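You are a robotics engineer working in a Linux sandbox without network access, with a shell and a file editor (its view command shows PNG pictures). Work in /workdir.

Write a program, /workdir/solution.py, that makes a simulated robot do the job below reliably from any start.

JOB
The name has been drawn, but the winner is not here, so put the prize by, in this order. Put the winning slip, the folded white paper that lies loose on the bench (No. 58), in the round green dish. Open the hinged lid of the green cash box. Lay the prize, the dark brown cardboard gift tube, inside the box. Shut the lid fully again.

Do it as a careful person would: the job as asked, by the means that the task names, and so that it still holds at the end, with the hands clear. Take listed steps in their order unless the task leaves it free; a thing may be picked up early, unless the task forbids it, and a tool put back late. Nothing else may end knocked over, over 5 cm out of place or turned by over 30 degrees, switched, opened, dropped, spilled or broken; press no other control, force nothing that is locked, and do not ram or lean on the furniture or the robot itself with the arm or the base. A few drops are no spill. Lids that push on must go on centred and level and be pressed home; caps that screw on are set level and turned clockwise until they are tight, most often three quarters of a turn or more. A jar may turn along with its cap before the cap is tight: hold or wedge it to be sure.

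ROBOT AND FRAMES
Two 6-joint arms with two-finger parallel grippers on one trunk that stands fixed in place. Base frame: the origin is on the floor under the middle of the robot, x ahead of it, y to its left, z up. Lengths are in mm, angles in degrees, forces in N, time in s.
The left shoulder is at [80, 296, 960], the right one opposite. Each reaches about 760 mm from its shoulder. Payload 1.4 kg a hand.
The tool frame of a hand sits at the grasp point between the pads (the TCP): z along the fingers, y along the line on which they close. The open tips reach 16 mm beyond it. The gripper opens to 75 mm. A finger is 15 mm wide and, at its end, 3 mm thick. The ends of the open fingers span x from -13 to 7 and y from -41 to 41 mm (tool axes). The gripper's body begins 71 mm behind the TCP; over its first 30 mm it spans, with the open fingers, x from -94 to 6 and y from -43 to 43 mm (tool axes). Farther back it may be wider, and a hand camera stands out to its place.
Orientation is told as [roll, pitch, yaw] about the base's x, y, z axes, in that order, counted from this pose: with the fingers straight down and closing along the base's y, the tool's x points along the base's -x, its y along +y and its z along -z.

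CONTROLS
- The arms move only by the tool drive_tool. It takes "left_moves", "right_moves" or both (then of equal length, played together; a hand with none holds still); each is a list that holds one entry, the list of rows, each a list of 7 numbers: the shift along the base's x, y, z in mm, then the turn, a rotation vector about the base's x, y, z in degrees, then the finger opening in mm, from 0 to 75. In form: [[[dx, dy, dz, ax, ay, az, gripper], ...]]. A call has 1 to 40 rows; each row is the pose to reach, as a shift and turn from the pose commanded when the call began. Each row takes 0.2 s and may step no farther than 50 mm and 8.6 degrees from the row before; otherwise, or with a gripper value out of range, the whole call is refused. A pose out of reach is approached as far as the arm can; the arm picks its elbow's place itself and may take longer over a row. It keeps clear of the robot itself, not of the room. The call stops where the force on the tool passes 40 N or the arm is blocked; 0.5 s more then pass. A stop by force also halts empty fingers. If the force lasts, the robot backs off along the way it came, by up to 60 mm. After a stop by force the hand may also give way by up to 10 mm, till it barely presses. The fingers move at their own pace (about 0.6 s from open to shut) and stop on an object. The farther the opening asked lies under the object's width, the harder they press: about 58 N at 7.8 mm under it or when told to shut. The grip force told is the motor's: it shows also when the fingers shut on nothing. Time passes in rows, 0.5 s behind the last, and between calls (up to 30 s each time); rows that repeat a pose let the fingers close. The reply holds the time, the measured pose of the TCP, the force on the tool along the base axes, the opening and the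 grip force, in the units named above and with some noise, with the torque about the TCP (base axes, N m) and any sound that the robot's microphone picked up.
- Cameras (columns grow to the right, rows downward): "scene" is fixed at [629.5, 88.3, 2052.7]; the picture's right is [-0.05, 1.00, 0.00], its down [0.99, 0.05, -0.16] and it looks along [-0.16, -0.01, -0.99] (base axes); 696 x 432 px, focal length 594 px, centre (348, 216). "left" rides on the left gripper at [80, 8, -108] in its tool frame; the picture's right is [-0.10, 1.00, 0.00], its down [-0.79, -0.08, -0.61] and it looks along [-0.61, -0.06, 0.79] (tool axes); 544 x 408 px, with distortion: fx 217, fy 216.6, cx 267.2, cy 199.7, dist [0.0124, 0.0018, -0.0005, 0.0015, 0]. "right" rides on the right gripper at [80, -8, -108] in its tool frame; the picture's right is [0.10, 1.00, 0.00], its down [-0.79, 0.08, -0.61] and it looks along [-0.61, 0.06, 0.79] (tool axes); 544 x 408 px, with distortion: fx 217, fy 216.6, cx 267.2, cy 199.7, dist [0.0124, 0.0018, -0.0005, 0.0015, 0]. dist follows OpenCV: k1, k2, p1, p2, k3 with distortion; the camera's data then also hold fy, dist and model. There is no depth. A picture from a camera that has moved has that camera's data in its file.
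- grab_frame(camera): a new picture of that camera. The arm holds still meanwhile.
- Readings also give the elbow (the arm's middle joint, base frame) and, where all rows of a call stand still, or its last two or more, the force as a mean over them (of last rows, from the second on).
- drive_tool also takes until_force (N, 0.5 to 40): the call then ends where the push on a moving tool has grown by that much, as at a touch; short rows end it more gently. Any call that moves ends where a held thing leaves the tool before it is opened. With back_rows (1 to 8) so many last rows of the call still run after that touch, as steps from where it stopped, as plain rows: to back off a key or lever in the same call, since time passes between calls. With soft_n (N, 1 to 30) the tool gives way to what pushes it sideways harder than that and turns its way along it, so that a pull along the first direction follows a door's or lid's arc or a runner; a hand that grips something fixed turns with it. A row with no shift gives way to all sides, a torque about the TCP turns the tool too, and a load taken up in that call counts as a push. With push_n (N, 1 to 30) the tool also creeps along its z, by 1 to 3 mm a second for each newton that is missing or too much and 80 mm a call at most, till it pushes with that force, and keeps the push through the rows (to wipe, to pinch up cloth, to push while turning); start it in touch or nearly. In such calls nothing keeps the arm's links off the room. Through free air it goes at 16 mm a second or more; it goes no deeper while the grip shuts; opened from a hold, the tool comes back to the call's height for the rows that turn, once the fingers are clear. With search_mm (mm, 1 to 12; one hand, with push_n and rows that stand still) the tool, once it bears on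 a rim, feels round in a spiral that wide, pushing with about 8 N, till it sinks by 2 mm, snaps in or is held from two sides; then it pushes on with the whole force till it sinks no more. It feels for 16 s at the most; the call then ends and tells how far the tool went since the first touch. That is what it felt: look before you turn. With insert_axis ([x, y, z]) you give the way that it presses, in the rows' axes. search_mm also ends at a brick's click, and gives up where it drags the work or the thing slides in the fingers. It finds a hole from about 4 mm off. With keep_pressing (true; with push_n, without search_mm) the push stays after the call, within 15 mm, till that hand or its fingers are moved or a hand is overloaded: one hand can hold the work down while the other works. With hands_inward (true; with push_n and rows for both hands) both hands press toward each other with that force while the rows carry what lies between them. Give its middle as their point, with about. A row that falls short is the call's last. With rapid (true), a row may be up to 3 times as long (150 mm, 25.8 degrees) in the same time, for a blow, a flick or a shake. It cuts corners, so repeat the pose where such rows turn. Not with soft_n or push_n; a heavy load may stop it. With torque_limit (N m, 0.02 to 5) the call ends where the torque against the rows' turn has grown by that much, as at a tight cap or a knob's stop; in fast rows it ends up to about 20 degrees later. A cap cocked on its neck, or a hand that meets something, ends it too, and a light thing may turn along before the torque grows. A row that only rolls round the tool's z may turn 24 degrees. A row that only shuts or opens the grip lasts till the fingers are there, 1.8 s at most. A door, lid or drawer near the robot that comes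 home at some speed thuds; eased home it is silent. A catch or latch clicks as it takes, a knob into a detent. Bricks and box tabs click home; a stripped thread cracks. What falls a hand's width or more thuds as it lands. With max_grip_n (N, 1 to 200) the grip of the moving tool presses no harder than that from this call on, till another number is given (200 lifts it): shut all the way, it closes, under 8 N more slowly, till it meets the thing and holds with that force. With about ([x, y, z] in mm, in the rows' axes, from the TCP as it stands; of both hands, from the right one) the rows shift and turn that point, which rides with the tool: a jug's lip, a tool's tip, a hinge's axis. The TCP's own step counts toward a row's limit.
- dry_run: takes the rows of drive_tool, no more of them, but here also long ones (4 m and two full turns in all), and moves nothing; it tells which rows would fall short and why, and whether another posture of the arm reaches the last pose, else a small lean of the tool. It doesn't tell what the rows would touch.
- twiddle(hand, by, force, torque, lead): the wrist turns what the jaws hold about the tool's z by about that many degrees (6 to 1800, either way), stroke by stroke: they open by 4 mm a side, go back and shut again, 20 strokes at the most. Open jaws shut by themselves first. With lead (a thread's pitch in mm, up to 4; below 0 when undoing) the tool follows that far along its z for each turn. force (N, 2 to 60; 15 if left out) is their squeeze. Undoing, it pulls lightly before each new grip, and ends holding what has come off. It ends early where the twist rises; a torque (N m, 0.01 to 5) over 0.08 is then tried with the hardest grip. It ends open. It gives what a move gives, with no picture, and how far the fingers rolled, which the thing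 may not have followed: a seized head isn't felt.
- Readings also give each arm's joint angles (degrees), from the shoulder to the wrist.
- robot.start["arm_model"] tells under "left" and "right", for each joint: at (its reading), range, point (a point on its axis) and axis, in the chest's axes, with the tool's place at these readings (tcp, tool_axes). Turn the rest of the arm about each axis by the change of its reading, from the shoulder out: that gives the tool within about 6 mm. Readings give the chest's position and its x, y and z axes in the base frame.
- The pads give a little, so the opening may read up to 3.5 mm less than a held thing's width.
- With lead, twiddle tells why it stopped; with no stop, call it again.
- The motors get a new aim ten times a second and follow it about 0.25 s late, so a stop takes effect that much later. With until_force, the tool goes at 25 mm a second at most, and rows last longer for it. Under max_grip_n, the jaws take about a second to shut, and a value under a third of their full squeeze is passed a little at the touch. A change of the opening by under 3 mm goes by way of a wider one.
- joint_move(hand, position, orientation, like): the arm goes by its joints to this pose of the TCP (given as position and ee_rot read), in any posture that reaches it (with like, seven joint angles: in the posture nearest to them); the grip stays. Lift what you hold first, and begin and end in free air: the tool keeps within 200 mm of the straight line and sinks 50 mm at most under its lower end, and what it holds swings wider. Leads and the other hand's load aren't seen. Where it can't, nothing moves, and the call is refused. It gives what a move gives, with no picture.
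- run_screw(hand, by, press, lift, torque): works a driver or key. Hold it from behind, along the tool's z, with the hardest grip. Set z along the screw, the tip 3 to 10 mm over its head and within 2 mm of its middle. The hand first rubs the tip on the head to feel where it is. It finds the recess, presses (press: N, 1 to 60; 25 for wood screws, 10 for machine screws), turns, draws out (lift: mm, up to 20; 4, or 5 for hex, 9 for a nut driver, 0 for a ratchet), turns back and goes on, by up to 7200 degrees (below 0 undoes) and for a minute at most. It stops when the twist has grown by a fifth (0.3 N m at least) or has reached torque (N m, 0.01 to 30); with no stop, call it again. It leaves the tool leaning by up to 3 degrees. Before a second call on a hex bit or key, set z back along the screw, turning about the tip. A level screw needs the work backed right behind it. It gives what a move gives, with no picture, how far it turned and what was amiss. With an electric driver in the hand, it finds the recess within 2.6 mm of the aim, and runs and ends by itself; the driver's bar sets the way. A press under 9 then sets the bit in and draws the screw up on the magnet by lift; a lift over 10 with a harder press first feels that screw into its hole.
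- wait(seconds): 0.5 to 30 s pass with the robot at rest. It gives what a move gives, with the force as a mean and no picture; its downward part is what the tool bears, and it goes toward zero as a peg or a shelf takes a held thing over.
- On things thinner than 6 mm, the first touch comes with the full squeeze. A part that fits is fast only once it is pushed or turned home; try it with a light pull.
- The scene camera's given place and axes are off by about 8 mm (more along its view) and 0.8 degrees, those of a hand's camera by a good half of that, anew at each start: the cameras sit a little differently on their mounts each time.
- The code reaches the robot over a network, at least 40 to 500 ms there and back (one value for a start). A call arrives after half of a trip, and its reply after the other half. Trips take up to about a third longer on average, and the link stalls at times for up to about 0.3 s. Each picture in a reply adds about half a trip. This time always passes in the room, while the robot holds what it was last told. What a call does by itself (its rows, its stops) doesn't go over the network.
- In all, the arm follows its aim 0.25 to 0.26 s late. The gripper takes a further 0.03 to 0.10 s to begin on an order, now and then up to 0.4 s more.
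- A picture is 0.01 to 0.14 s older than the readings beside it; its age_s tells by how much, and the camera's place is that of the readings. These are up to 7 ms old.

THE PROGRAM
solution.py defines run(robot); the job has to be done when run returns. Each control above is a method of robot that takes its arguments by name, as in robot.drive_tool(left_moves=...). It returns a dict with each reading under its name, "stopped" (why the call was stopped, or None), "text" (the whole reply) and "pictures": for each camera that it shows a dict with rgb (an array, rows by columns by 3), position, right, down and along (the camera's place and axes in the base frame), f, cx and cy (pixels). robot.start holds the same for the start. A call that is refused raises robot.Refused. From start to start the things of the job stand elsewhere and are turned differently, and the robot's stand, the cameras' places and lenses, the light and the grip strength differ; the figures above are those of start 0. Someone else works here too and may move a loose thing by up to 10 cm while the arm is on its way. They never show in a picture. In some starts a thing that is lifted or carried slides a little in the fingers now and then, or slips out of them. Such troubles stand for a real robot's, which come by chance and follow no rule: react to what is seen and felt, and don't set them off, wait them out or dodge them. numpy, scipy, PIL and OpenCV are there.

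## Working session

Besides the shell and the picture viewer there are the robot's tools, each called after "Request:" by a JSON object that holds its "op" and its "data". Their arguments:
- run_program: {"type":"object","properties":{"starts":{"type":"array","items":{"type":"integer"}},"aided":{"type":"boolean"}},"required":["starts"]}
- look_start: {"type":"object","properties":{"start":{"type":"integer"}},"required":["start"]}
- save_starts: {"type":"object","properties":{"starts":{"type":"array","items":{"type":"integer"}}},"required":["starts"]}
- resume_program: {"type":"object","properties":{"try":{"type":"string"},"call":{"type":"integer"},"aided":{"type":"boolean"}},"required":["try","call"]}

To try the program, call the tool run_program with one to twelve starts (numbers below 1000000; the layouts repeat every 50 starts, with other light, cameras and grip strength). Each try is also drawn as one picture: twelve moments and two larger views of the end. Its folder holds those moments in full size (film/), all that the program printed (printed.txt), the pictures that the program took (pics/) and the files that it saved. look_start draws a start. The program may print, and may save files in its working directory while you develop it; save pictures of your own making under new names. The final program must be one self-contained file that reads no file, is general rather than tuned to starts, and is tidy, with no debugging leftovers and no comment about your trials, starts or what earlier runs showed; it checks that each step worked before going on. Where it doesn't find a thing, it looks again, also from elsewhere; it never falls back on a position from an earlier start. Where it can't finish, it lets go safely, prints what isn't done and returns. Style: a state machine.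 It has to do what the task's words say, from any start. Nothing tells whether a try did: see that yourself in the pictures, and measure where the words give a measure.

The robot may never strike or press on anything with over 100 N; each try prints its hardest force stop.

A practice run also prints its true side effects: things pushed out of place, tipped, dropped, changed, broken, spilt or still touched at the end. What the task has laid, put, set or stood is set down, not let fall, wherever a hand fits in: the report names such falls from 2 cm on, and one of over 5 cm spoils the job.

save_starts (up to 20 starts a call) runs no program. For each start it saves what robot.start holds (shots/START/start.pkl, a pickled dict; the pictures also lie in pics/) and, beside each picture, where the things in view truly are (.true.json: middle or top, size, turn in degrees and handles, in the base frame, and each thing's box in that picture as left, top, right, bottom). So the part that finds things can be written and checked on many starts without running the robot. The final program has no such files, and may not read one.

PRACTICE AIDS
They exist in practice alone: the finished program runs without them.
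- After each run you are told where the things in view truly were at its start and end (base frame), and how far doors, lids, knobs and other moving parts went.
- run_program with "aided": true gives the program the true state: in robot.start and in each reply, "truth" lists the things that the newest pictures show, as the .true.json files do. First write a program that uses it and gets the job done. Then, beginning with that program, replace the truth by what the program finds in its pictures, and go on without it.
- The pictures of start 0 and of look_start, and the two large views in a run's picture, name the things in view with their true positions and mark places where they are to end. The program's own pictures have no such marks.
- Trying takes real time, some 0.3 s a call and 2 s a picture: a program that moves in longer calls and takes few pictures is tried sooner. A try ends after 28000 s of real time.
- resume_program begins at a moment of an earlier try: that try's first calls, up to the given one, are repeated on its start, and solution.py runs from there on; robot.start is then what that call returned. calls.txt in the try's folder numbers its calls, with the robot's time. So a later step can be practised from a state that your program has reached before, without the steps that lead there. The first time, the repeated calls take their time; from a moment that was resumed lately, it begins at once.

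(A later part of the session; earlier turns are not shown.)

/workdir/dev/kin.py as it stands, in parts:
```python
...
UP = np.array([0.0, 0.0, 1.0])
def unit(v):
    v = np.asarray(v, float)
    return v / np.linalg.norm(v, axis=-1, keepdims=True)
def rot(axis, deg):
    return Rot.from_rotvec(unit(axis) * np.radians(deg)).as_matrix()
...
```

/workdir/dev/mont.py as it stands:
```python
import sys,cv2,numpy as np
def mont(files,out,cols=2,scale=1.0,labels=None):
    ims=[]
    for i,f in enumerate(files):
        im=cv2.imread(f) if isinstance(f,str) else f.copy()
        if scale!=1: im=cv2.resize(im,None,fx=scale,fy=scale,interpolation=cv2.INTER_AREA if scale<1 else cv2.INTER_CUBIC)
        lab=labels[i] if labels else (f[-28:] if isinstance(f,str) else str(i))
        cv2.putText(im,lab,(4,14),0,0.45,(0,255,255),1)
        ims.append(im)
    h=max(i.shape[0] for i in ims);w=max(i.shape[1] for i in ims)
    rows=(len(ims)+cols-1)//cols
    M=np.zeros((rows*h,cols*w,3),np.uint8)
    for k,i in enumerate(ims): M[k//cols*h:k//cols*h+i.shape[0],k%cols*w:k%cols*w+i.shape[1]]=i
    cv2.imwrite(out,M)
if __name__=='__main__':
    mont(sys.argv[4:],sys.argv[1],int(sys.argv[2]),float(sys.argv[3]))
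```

```bash
cd /workdir; ls runs/004_start14 runs/004_start14/pics runs/004_start14/film; cut -c1-400 runs/004_start14/printed.txt | head -70; head -20 runs/004_start14/calls.txt | cut -c1-200
```

```text
runs/004_start14:
calls.txt
film
film.png
log.pkl
pics
printed.txt
solution.py

runs/004_start14/film:
00_0s.png
01_4s.png
02_15s.png
03_15s.png
04_17s.png
05_29s.png
06_29s.png
07_34s.png
08_36s.png
09_39s.png
10_52s.png
11_52s.png

runs/004_start14/pics:
000_left.json
000_left.png
000_right.json
000_right.png
000_scene.json
000_scene.png
002_left.json
002_left.png
004_left.json
004_left.png
005_scene.json
005_scene.png
007_left.json
007_left.png
009_left.json
009_left.png
011_right.json
011_right.png
012_scene.json
012_scene.png
014_right.json
014_right.png
016_right.json
016_right.png
019_right.json
019_right.png
020_scene.json
020_scene.png
022_right.json
022_right.png
023_scene.json
023_scene.png
026_right.json
026_right.png
029_scene.json
029_scene.png
031_scene.json
031_scene.png
033_scene.json
033_scene.png
035_scene.json
035_scene.png
037_scene.json
037_scene.png
039_right.json
039_right.png
042_right.json
042_right.png
046_left.json
046_left.png
[{'name': 'entry slip', 'centre': [382.0, -30.0, 918.0], 'corners': [[403.0, -23.0, 910.0], [367.0, -11.0, 910.0], [358.0, -35.0, 910.0], [394.0, -48.0, 910.0]], 'top_z': 939.0, 'own_corners': [[358.0, -35.0, 910.0], [370.0, -40.0, 939.0], [379.0, -15.0, 939.0], [367.0, -11.0, 910.0]], 'lies_open': 0.61}, {'name': 'green dish', 'centre': [460.0, -120.0, 922.0], 'size': [132.0, 129.0, 24.0], 'yaw':
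1 left t 1.6 aim [ 330.  224. 1040.] err [-1.7  0.4 -1.1] [-0.3  0.9 -0.3] F [-1.4, 0.7, -2.7] open 75.1 0.0 q [14.6, 4.1, 0.0, 86.0, 81.1, 91.9, 14.1] stop None []
t: 1.6
left_position: [328.3, 224.4, 1038.9]
left_ee_rot: [-0.3, -9.1, -0.3]
left_force: [-1.4, 0.7, -2.7]
left_mean force: [-1.01, 0.58, -2.6]
left_torque: [-0.01, -0.01, -0.05]
left_opening: 75.1
left_grasp_force: 0.0
left_joint angles: [14.6, 4.1, 0.0, 86.0, 81.1, 91.9, 14.1]
left_elbow: [95.8, 290.6, 1225.2]
right_position: [237.3, -461.4, 1033.9]
right_ee_rot: [0.0, -0.1, -0.4]
right_force: [-0.1, 0.1, 0.2]
right_mean force: [-0.07, 0.14, -0.23]
right_torque: [0.02, -0.01, -0.01]
right_opening: 74.7
right_grasp_force: 0.0
right_joint angles: [-36.2, 1.4, 0.0, 90.8, 87.7, 89.9, -35.8]
right_elbow: [79.9, -316.6, 1221.0]
left joints allow a turn about the tool's z of: [140.0, -100.0]
chest position: [0.1, 0.1, 960.1]
chest axes: [[1.0, 0.0, 0.0], [0.0, 1.0, 0.0], [0.0, 0.0, 1.0]]
2 grab left [(-0.0, [604.0, 232.0, 964.0], [-0.05, 1.0, 0.0])]
dict_keys(['stopped', 'text', 'taken', 'truth', 'pictures']) taken
3 left t 3.4 aim [ 380.  224. 1010.] err [ 3.4 -1.   1.1] [-0.1 -0.5  0.7] F [2.9, -0.6, 1.8] open 75.1 0.1 q [14.8, -0.1, 0.0, 98.5, 56.9, 96.6, 14.1] stop None []
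4 grab left [(-0.0, [604.0, 232.0, 964.0], [-0.05, 1.0, 0.0])]
5 grab scene [(-0.0, [604.0, 232.0, 964.0], [-0.05, 1.0, 0.0])]
6 left t 5.1 aim [395. 224. 960.] err [ 0.7 -1.6  5.9] [ 0.4 -0.9 -0.2] F [-0.7, -0.4, 1.8] open 75.1 0.0 q [14.5, 2.1, 0.0, 106.7, 46.0, 96.5, 12.8] stop None []
7 grab left [(-0.0, [604.0, 232.0, 964.0], [-0.05, 1.0, 0.0])]
8 left t 6.7 aim [395. 224. 960.] err [-0.2  0.5 -1.1] [-0.2 -0.   0. ] F [-0.7, -0.2, 1.0] open 0.0 39.5 q [13.8, 2.6, 0.0, 107.5, 45.4, 95.7, 12.6] stop None []
9 grab left [(-0.0, [604.0, 232.0, 964.0], [-0.05, 1.0, 0.0])]
10 right t 7.7 aim [ 340.   20. 1060.] err [-102.7 -481.4  -26.1] [-33.1  36.3 -80.6] F [0.6, 0.0, 0.0] open 74.7 0.1 q [-36.2, 1.4, 0.0, 90.8, 87.7, 89.9, -35.8] stop None []
11 grab right [(-0.0, [604.0, 232.0, 964.0], [-0.05, 1.0, 0.0])]
12 grab scene [(-0.0, [604.0, 232.0, 964.0], [-0.05, 1.0, 0.0])]
13 left t 9.4 aim [395. 224. 960.] err [-0.2  0.2 -1.2] [-0.2  0.  -0.1] F [-1.7, -0.2, 1.1] open 74.9 0.0 q [13.9, 2.7, 0.0, 107.5, 45.4, 95.7, 12.7] stop None []
14 grab right [(-0.0, [604.0, 232.0, 964.0], [-0.05, 1.0, 0.0])]
15 left t 11.1 aim [ 360.  224. 1040.] err [-3.6  5.  -2.7] [ 0.7  0.2 -0.1] F [-2.5, -0.2, -2.2] open 74.9 0.0 q [13.2, 9.4, 0.0, 80.3, 81.0, 92.9, 12.8] stop None []
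16 grab right [(-0.0, [604.0, 232.0, 964.0], [-0.05, 1.0, 0.0])]
17 left t 14.9 aim [ 360.  224. 1040.] err [ 3.  -3.7 -1.5] [0.2 0.8 0.4] F [2.8, -0.7, 1.5] open 74.9 0.1 q [24.2, 5.7, 0.0, 85.9, 80.1, 94.0, -65.7] stop None []
18 grab right [(-0.0, [604.0, 232.0, 964.0], [-0.05, 1.0, 0.0])]
19 grab scene [(-0.0, [604.0, 232.0, 964.0], [-0.05, 1.0, 0.0])]
20 left t 16.6 aim [ 360.  224. 1040.] err [-0.6 -0.7 -0.2] [ 0.   0.1 -0.1] F [1.2, -0.8, 1.1] open 0.1 37.5 q [24.1, 3.9, 0.0, 87.7, 79.3, 94.0, -66.3] stop None []
21 grab right [(-0.0, [604.0, 232.0, 964.0], [-0.05, 1.0, 0.0])]
22 grab scene [(-0.0, [604.0, 232.0, 964.0], [-0.05, 1.0, 0.0])]
23 left t 23.2 aim [ 360.  224. 1040.] err [-0.4  1.  -1. ] [ 0.1  0.9 -0.2] F [2.8, -1.1, 1.7] open 0.1 37.3 q [6.5, -0.7, 0.0, 92.5, 79.1, 91.1, 96.1] stop None []
24 grab right [(-0.0, [604.0, 232.0, 964.0], [-0.05, 1.0, 0.0])]
25 left t 29.4 aim [ 560.  260. 1340.] err [-1.9 -0.2 -1.6] [-0.2  0.6 -0.2] F [-3.6, -0.8, -3.9] open 75.1 0.0 q [6.8, 11.0, 0.0, 51.7, 27.9, 96.5, 0.3] stop None []
26 grab scene [(-0.0, [604.0, 232.0, 964.0], [-0.05, 1.0, 0.0])]
27 left t 30.9 aim [ 560.  260. 1340.] err [-1.   0.8  2.5] [ 0.1 -0.4 -0.2] F [-3.1, -0.4, -2.8] open 0.0 39.7 q [6.7, 11.1, 0.0, 51.6, 26.9, 96.6, -0.1] stop None []
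28 grab scene [(-0.0, [604.0, 232.0, 964.0], [-0.05, 1.0, 0.0])]
29 left t 33.9 aim [ 520.    0. 1340.] err [2.1 1.1 3.4] [-0.2 -0.4  0.1] F [0.3, 0.6, 1.5] open 0.0 40.1 q [34.2, 30.1, 0.0, 22.3, 37.1, 94.4, -0.1] stop None []
30 grab scene [(-0.0, [604.0, 232.0, 964.0], [-0.05, 1.0, 0.0])]
31 left t 35.5 aim [ 520.    0. 1340.] err [ 3.5 -3.2 -6.7] [ 0.6  0.7 -0. ] F [3.1, -1.4, 2.1] open 75.0 0.1 q [34.6, 29.3, 0.0, 25.4, 36.1, 94.6, -0.1] stop None []
32 grab scene [(-0.0, [604.0, 232.0, 964.0], [-0.05, 1.0, 0.0])]
33 left t 39.0 aim [ 520.    0. 1340.] err [-0.2 -0.5 -1.4] [0.5 0.4 0.4] F [5.2, -2.6, 4.9] open 75.0 0.1 q [28.5, 18.0, 0.0, 50.6, 21.9, 88.9, 69.8] stop None []
34 grab scene [(-0.0, [604.0, 232.0, 964.0], [-0.05, 1.0, 0.0])]
35 right t 43.8 aim [ 500.   30. 1010.] err [-4.1 -2.2  3.4] [-0.2  0.3 -0.3] F [-6.3, -2.6, -1.8] open 74.7 0.0 q [30.0, 37.9, 0.0, 54.8, 49.3, 58.6, -33.5] stop None []
36 grab right [(-0.0, [604.0, 232.0, 964.0], [-0.05, 1.0, 0.0])]
37 right t 45.6 aim [410.  50. 990.] err [ 4.3  2.1 -7.5] [ 0.   0.5 -0.1] F [4.0, 1.6, 1.0] open 74.7 0.1 q [37.4, 28.1, 0.0, 75.7, 42.4, 58.2, -37.5] stop None []
38 grab right [(-0.0, [604.0, 232.0, 964.0], [-0.05, 1.0, 0.0])]
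39 right t 48.0 aim [ 330. -100. 1060.] err [1.6 3.3 4.9] [ 0.4 -1.4  1. ] F [1.6, 2.4, 2.0] open 74.7 0.1 q [30.4, -2.6, 0.0, 91.2, 62.0, 68.4, -35.3] stop None []
40 left t 52.2 aim [ 500.  226. 1040.] err [-3.9  0.1  6.8] [-0.7 -0.8  0.3] F [-3.4, -0.2, -1.8] open 75.0 0.1 q [9.8, 35.3, 0.0, 42.1, 82.0, 93.0, 9.7] stop None []
41 grab left [(-0.0, [604.0, 232.0, 964.0], [-0.05, 1.0, 0.0])]
1 1.6 s drive_tool
2 1.7 s grab_frame
3 3.4 s drive_tool
4 3.5 s grab_frame
5 3.6 s grab_frame
6 5.1 s drive_tool
7 5.2 s grab_frame
8 6.7 s drive_tool
9 6.8 s grab_frame
10 7.7 s drive_tool
11 7.8 s grab_frame
12 7.9 s grab_frame
13 9.4 s drive_tool
14 9.5 s grab_frame
15 11.1 s drive_tool
16 11.2 s grab_frame
17 14.9 s drive_tool
18 15.0 s grab_frame
19 15.2 s grab_frame
20 16.6 s drive_tool
```

View /workdir/runs/004_start14/film.png

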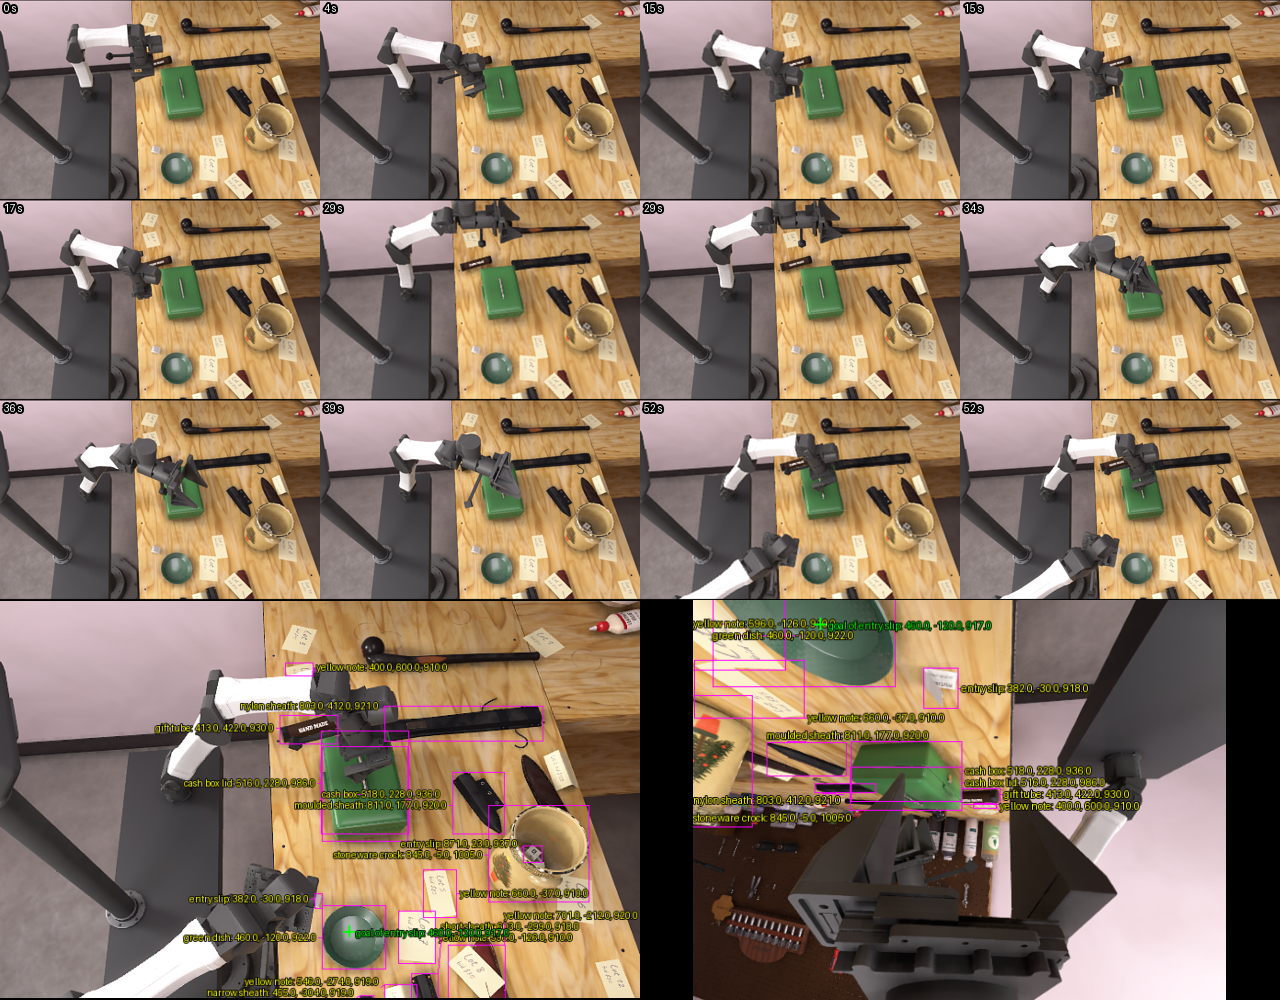

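```bash
cd /workdir; python3 - <<'E'
import pickle,cv2,sys
sys.path.insert(0,'dev')
from mont import mont
L=pickle.load(open('runs/004_start14/log.pkl','rb'))
print(L[9][1]['text']); print(L[9][1].keys())
P='runs/004_start14/pics/'
mont([cv2.imread(P+f+'.png')[::-1,::-1].copy() for f in ['002_left','004_left','007_left','009_left','039_right','042_right','046_left']],'dev/m1.png',3,1.25)
mont([cv2.imread(P+f+'_scene.png')[0:260,200:520] for f in ['000','020','029','033','035','037']],'dev/m2.png',3,2)
E
```

```text
t: 7.7
left_position: [394.8, 224.5, 958.9]
left_ee_rot: [-0.2, -25.0, 0.1]
left_force: [-1.3, -0.6, 1.7]
left_torque: [0.0, 0.02, 0.05]
left_opening: 0.0
left_grasp_force: 39.9
left_joint angles: [13.8, 2.6, 0.0, 107.5, 45.4, 95.7, 12.6]
left_elbow: [90.2, 292.9, 1224.6]
right_position: [237.3, -461.4, 1033.9]
right_ee_rot: [0.0, -0.1, -0.4]
right_force: [0.6, 0.0, 0.0]
right_torque: [-0.02, -0.02, 0.03]
right_opening: 74.7
right_grasp_force: 0.1
right_joint angles: [-36.2, 1.4, 0.0, 90.8, 87.7, 89.9, -35.8]
right_elbow: [79.9, -316.6, 1221.0]
right hand out of reach, approached as far as the arm can: row 1 (row 1: joint 4 at its end (1 is at the shoulder); short by 19.0 mm and 0.0 degrees)
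right joints allow a turn about the tool's z of: [140.0, -60.0]
chest position: [0.1, 0.1, 960.1]
chest axes: [[1.0, 0.0, 0.0], [0.0, 1.0, 0.0], [0.0, 0.0, 1.0]]
dict_keys(['stopped', 'text', 't', 'left_position', 'left_ee_rot', 'left_force', 'left_torque', 'left_opening', 'left_grasp_force', 'left_joint angles', 'left_elbow', 'right_position', 'right_ee_rot', 'right_force', 'right_torque', 'right_opening', 'right_grasp_force', 'right_joint angles', 'right_elbow', 'right hand out of reach, approached as far as the arm can', "right joints allow a turn about the tool's z of", 'chest position', 'chest axes', 'truth', 'pictures'])
```

View /workdir/dev/m1.png

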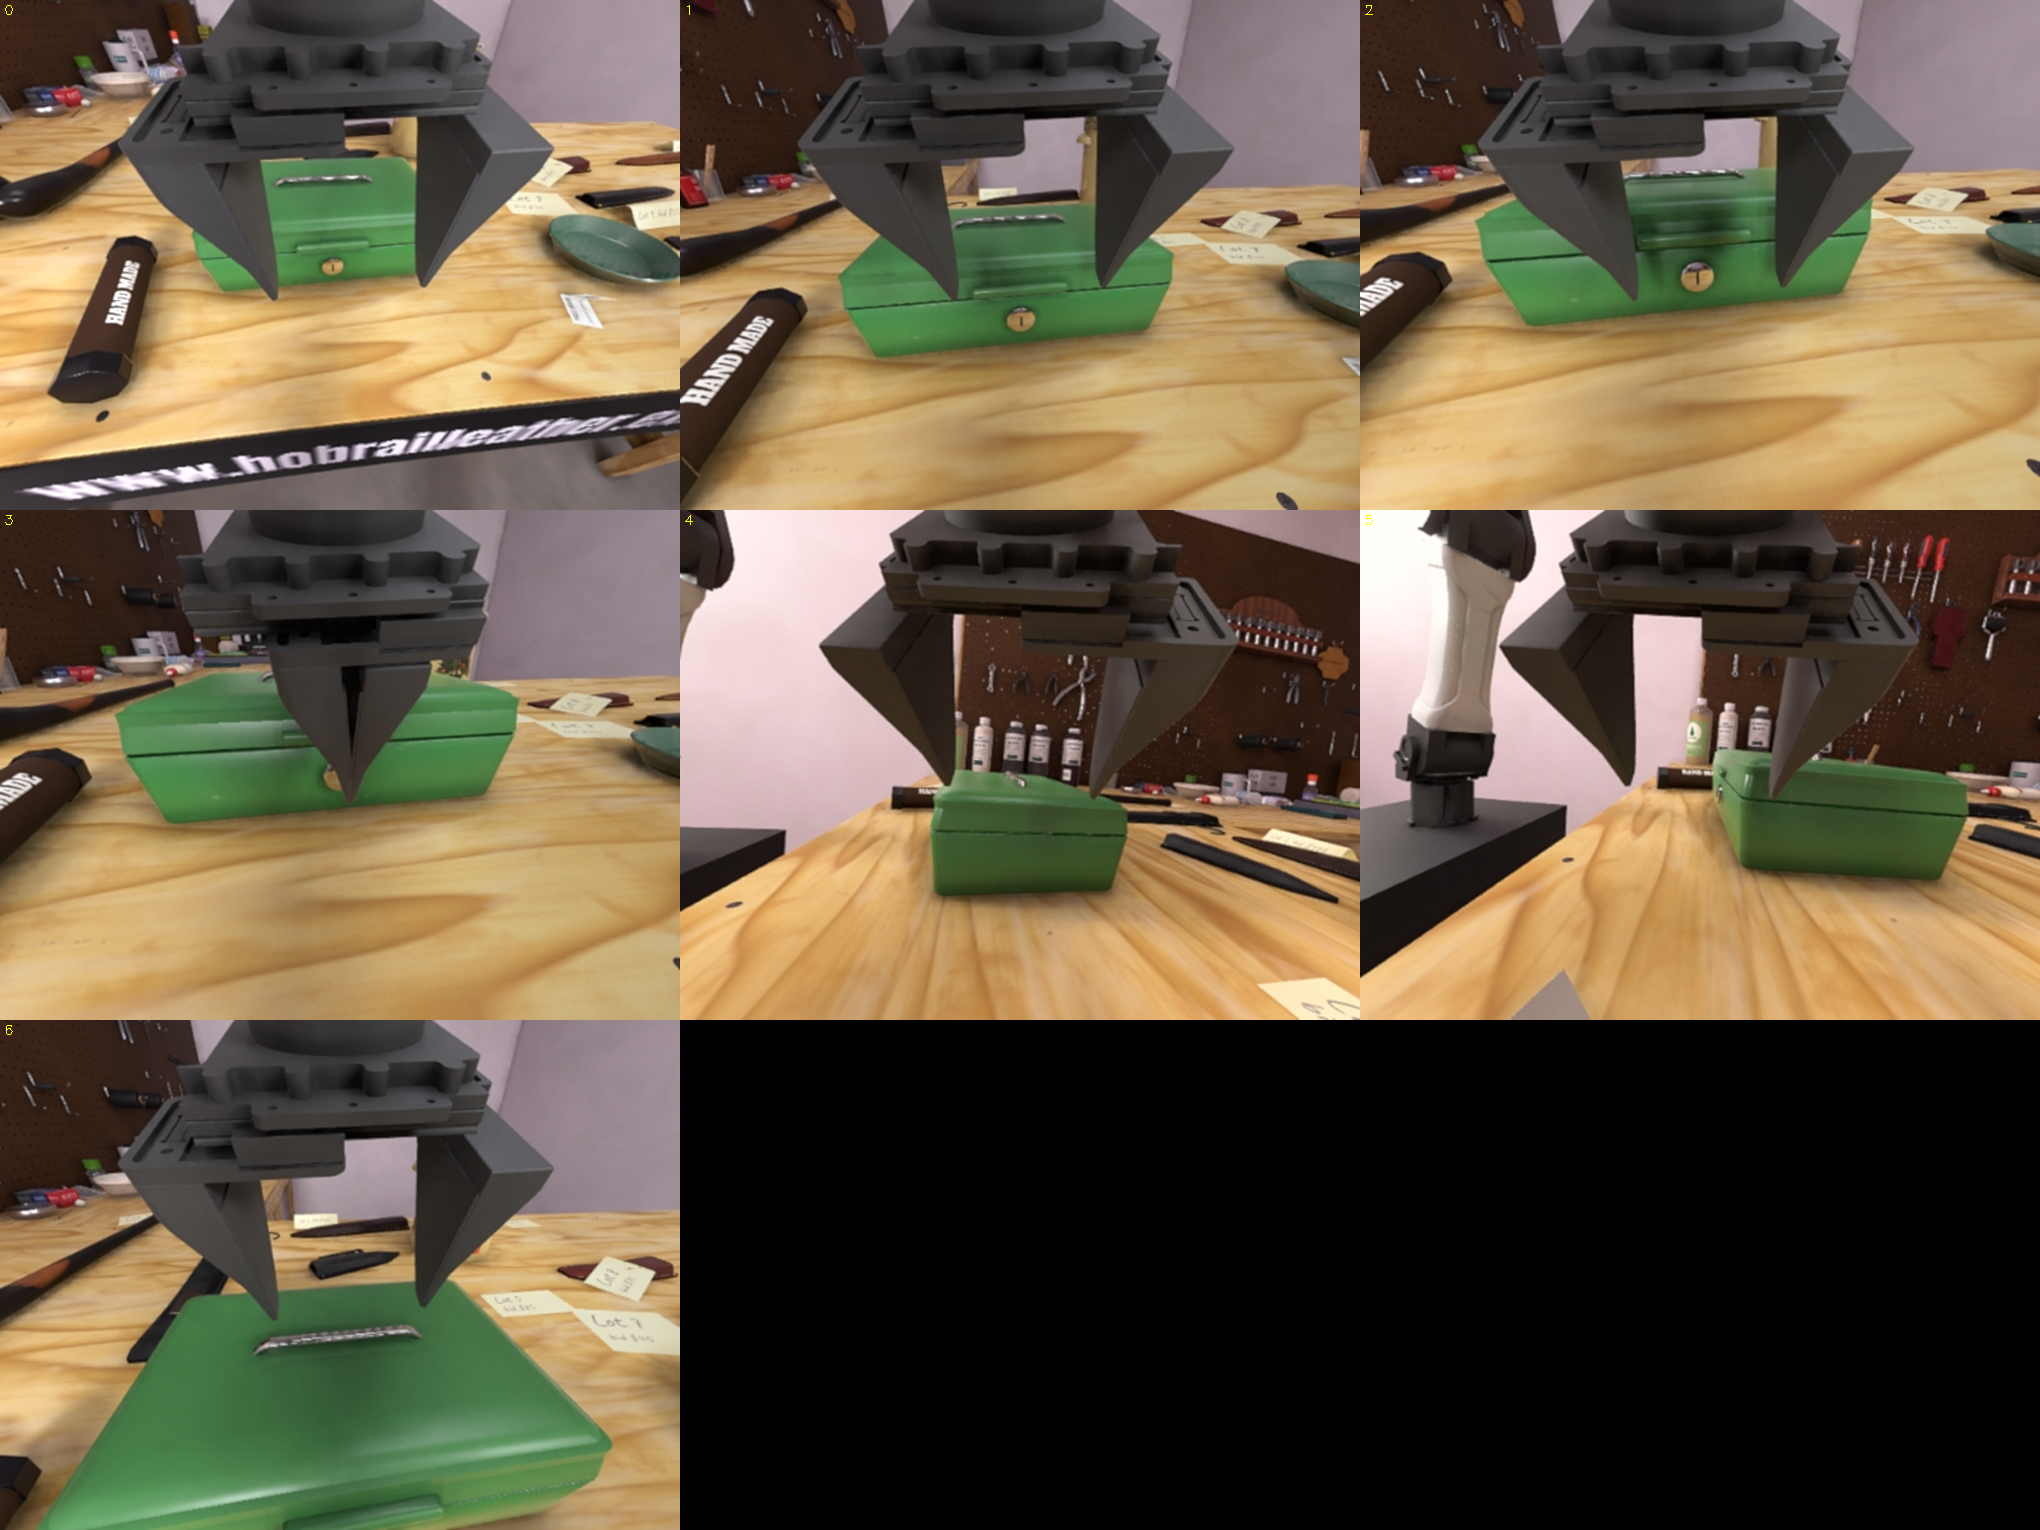

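View /workdir/dev/m2.png

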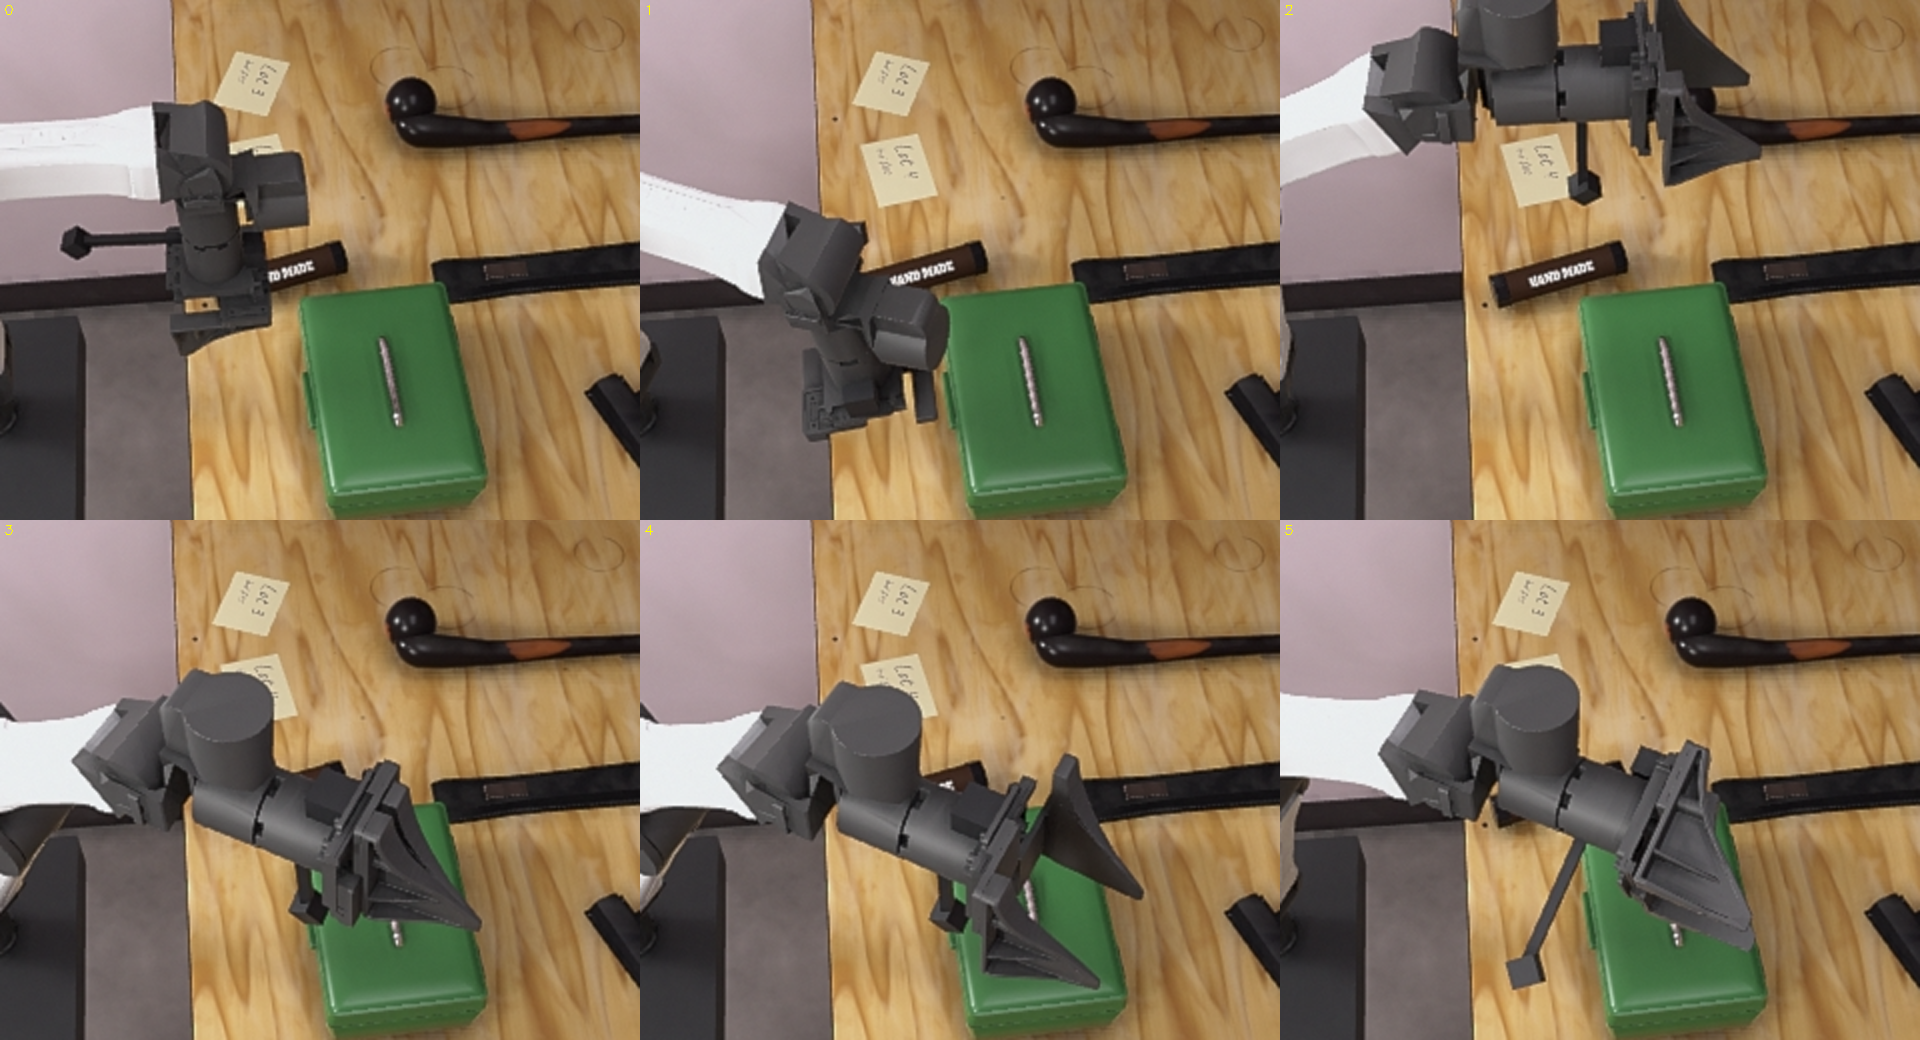

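```bash
cd /workdir; cat > dev/zoom.py <<'E'
import cv2,numpy as np
def zoom(im,x0,y0,x1,y1,k,step=20):
    z=cv2.resize(im[y0:y1,x0:x1],None,fx=k,fy=k,interpolation=cv2.INTER_CUBIC)
    for x in range(-(-x0//step)*step,x1,step):
        u=int((x-x0+.5)*k); cv2.line(z,(u,0),(u,8),(0,255,255)); cv2.putText(z,str(x),(u-12,30),0,0.4,(0,255,255))
        for y in range(-(-y0//step)*step,y1,step): cv2.circle(z,(u,int((y-y0+.5)*k)),1,(255,0,255),-1)
    for y in range(-(-y0//step)*step,y1,step):
        v=int((y-y0+.5)*k); cv2.line(z,(0,v),(8,v),(0,255,255)); cv2.putText(z,str(y),(10,v+4),0,0.4,(0,255,255))
    return z
E
python3 - <<'E'
import sys; sys.path.insert(0,'dev')
from zoom import *; from mont import mont
P='runs/004_start14/pics/'
g=lambda f:(255*(cv2.imread(P+f+'.png')[::-1,::-1]/255.)**0.7).astype(np.uint8)
mont([zoom(g('039_right'),190,195,370,315,5),zoom(g('042_right'),270,180,370,255,8),zoom(g('046_left'),190,220,350,290,5),zoom(g('004_left'),200,160,320,280,5)],'dev/m1.png',2)
E
```

```text
(no output)
```

View /workdir/dev/m1.png

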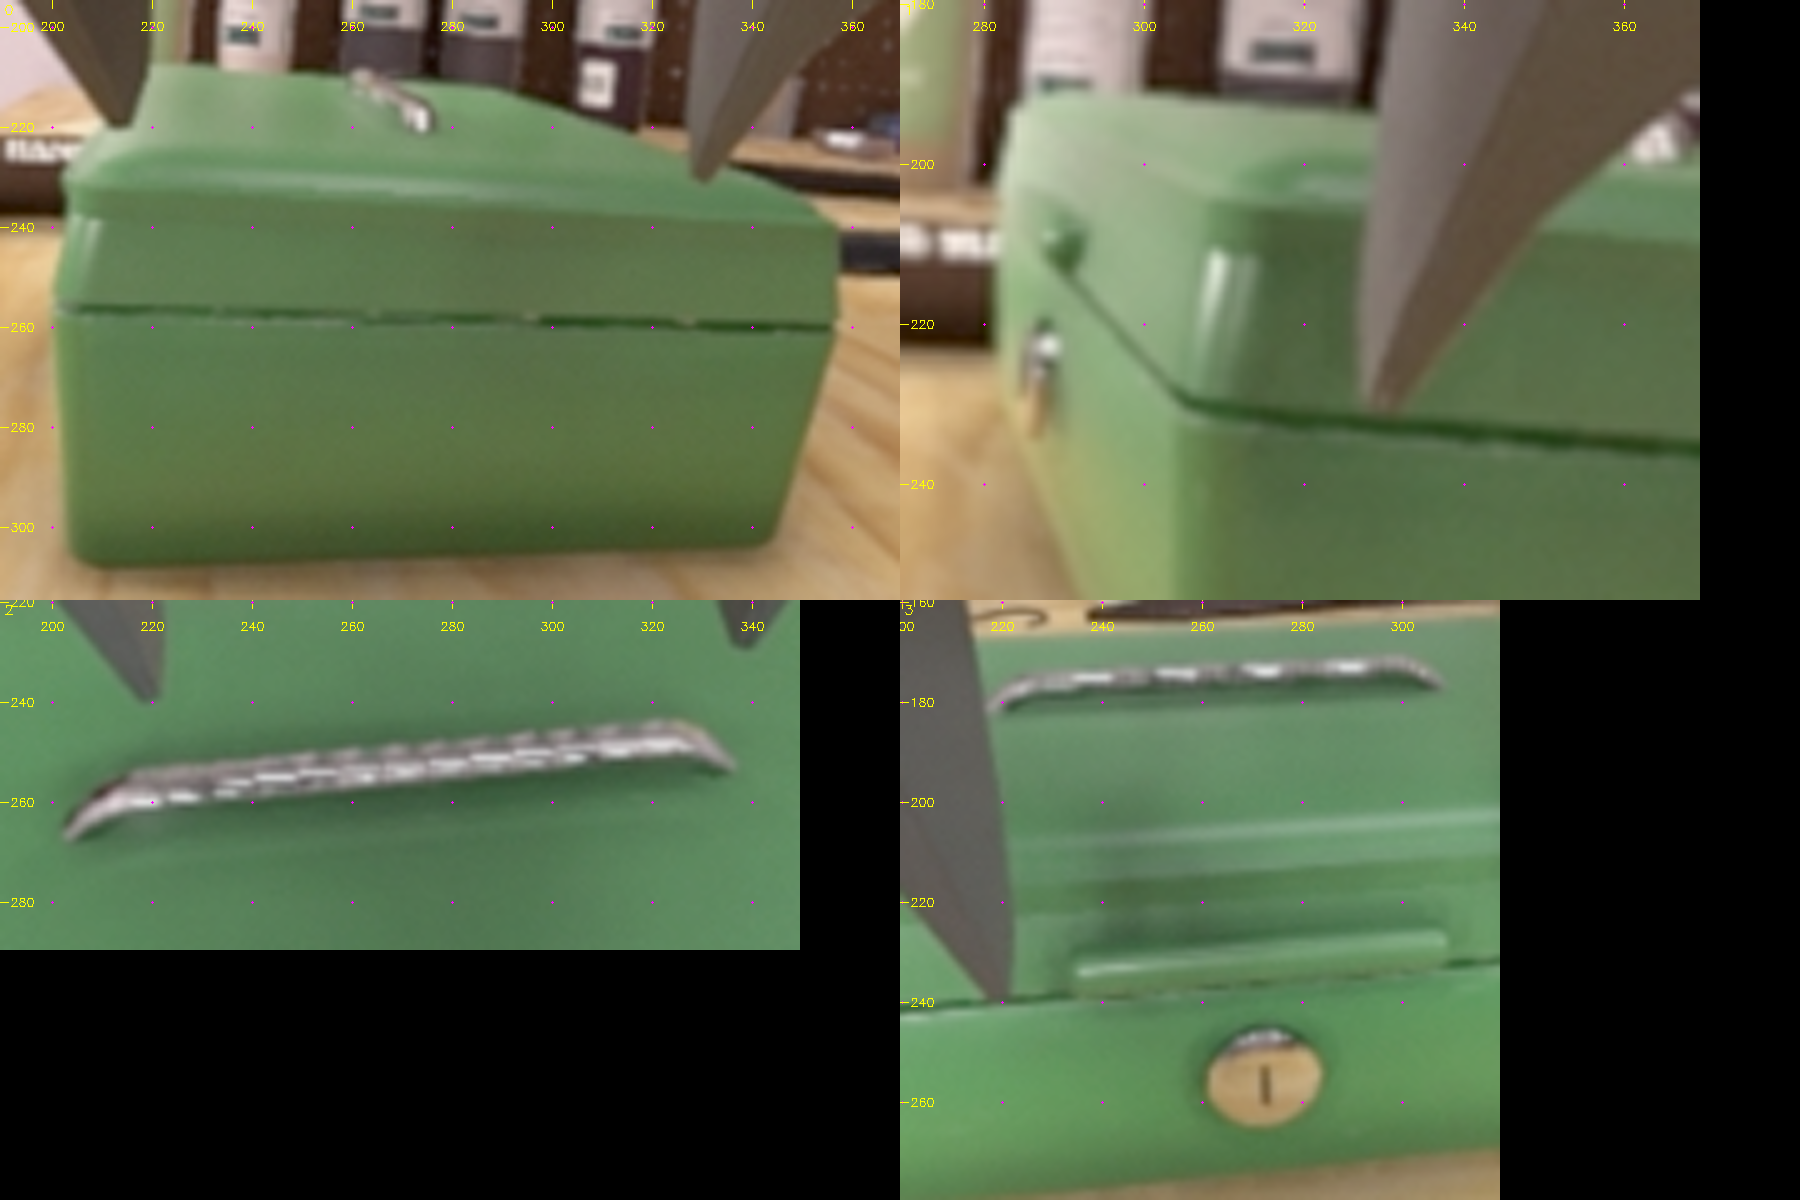

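```bash
cd /workdir; cat > dev/cam.py <<'E'
from kin import *
import json
BENCH = 910.0
class View:
    """A picture with the place and the lens of its camera."""
    def __init__(self, pic):
        self.rgb = np.ascontiguousarray(pic['rgb'])
        self.p = np.array(pic['position'], float)
        self.R = Rot.from_matrix(np.array([pic['right'], pic['down'], pic['along']], float).T).as_matrix()
        self.f = np.array([pic['f'], pic.get('fy', pic['f'])], float)
        self.c = np.array([pic['cx'], pic['cy']], float) - 0.5
        self.dist = np.array(pic.get('dist', np.zeros(5)), float)
        self.h, self.w = self.rgb.shape[:2]
    def warp(self, x, y):
        k1, k2, p1, p2, k3 = self.dist
        r = np.minimum(x * x + y * y, 9.0)
        g = r * (k1 + r * (k2 + r * k3))
        return np.stack([x * g + 2 * p1 * x * y + p2 * (r + 2 * x * x), y * g + p1 * (r + 2 * y * y) + 2 * p2 * x * y], -1)
    def lens(self, q):
        n = q[..., :2] / np.maximum(q[..., 2:], 1.0)
        return (n + self.warp(n[..., 0], n[..., 1])) * self.f + self.c
    def project(self, pts):
        return self.lens((np.asarray(pts, float) - self.p) @ self.R)
    def rays(self, px):
        seen = (np.asarray(px, float) - self.c) / self.f
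        n = seen
        for _ in range(4):
            n = seen - self.warp(n[..., 0], n[..., 1])
        return np.concatenate([n, np.ones_like(n[..., :1])], -1) @ self.R.T
    def on_level(self, px, z):
        d = self.rays(px)
        return self.p + d * ((z - self.p[2]) / np.minimum(d[..., 2:], -1e-3))
    def sample(self, image, pts):
        uv = self.project(pts).astype(np.float32)
        return cv2.remap(image, uv[..., 0], uv[..., 1], cv2.INTER_LINEAR)
def load(s):
    st=pickle.load(open(f'/workdir/shots/{s}/start.pkl','rb'))
    T={}
    for c in ['left','right','scene']:
        for t in json.load(open(f'/workdir/shots/{s}/pics/000_{c}.true.json'))['things']:
            if 'centre' in t and not (t['name']=='entry slip' and t['centre'][0]>700): T[t['name']]=t
    return st,T
def true_box(T):
    l=T['cash box lid']; v=np.array(l['handles'][0])-l['pivot']; v[2]=0; v=unit(v)
    c=np.array(l['pivot'])+86*v
    return c[:2],np.degrees(np.arctan2(v[1],v[0]))
E
python3 - <<'E'
import sys; sys.path.insert(0,'dev')
from cam import *; from mont import mont
ims=[]
for s in range(50):
    st,T=load(s); V=View(st['pictures']['scene']); c,a=true_box(T)
    g=np.stack(np.meshgrid(np.arange(-125,125,1.),np.arange(-160,160,1.),[0]),-1)[:,:,0]
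    P=g@rot(UP,a).T+[*c,970]
    ims.append(V.sample(V.rgb,P)[...,::-1].copy())
mont(ims[:40],'dev/m1.png',8)
E
```

```text
(no output)
```

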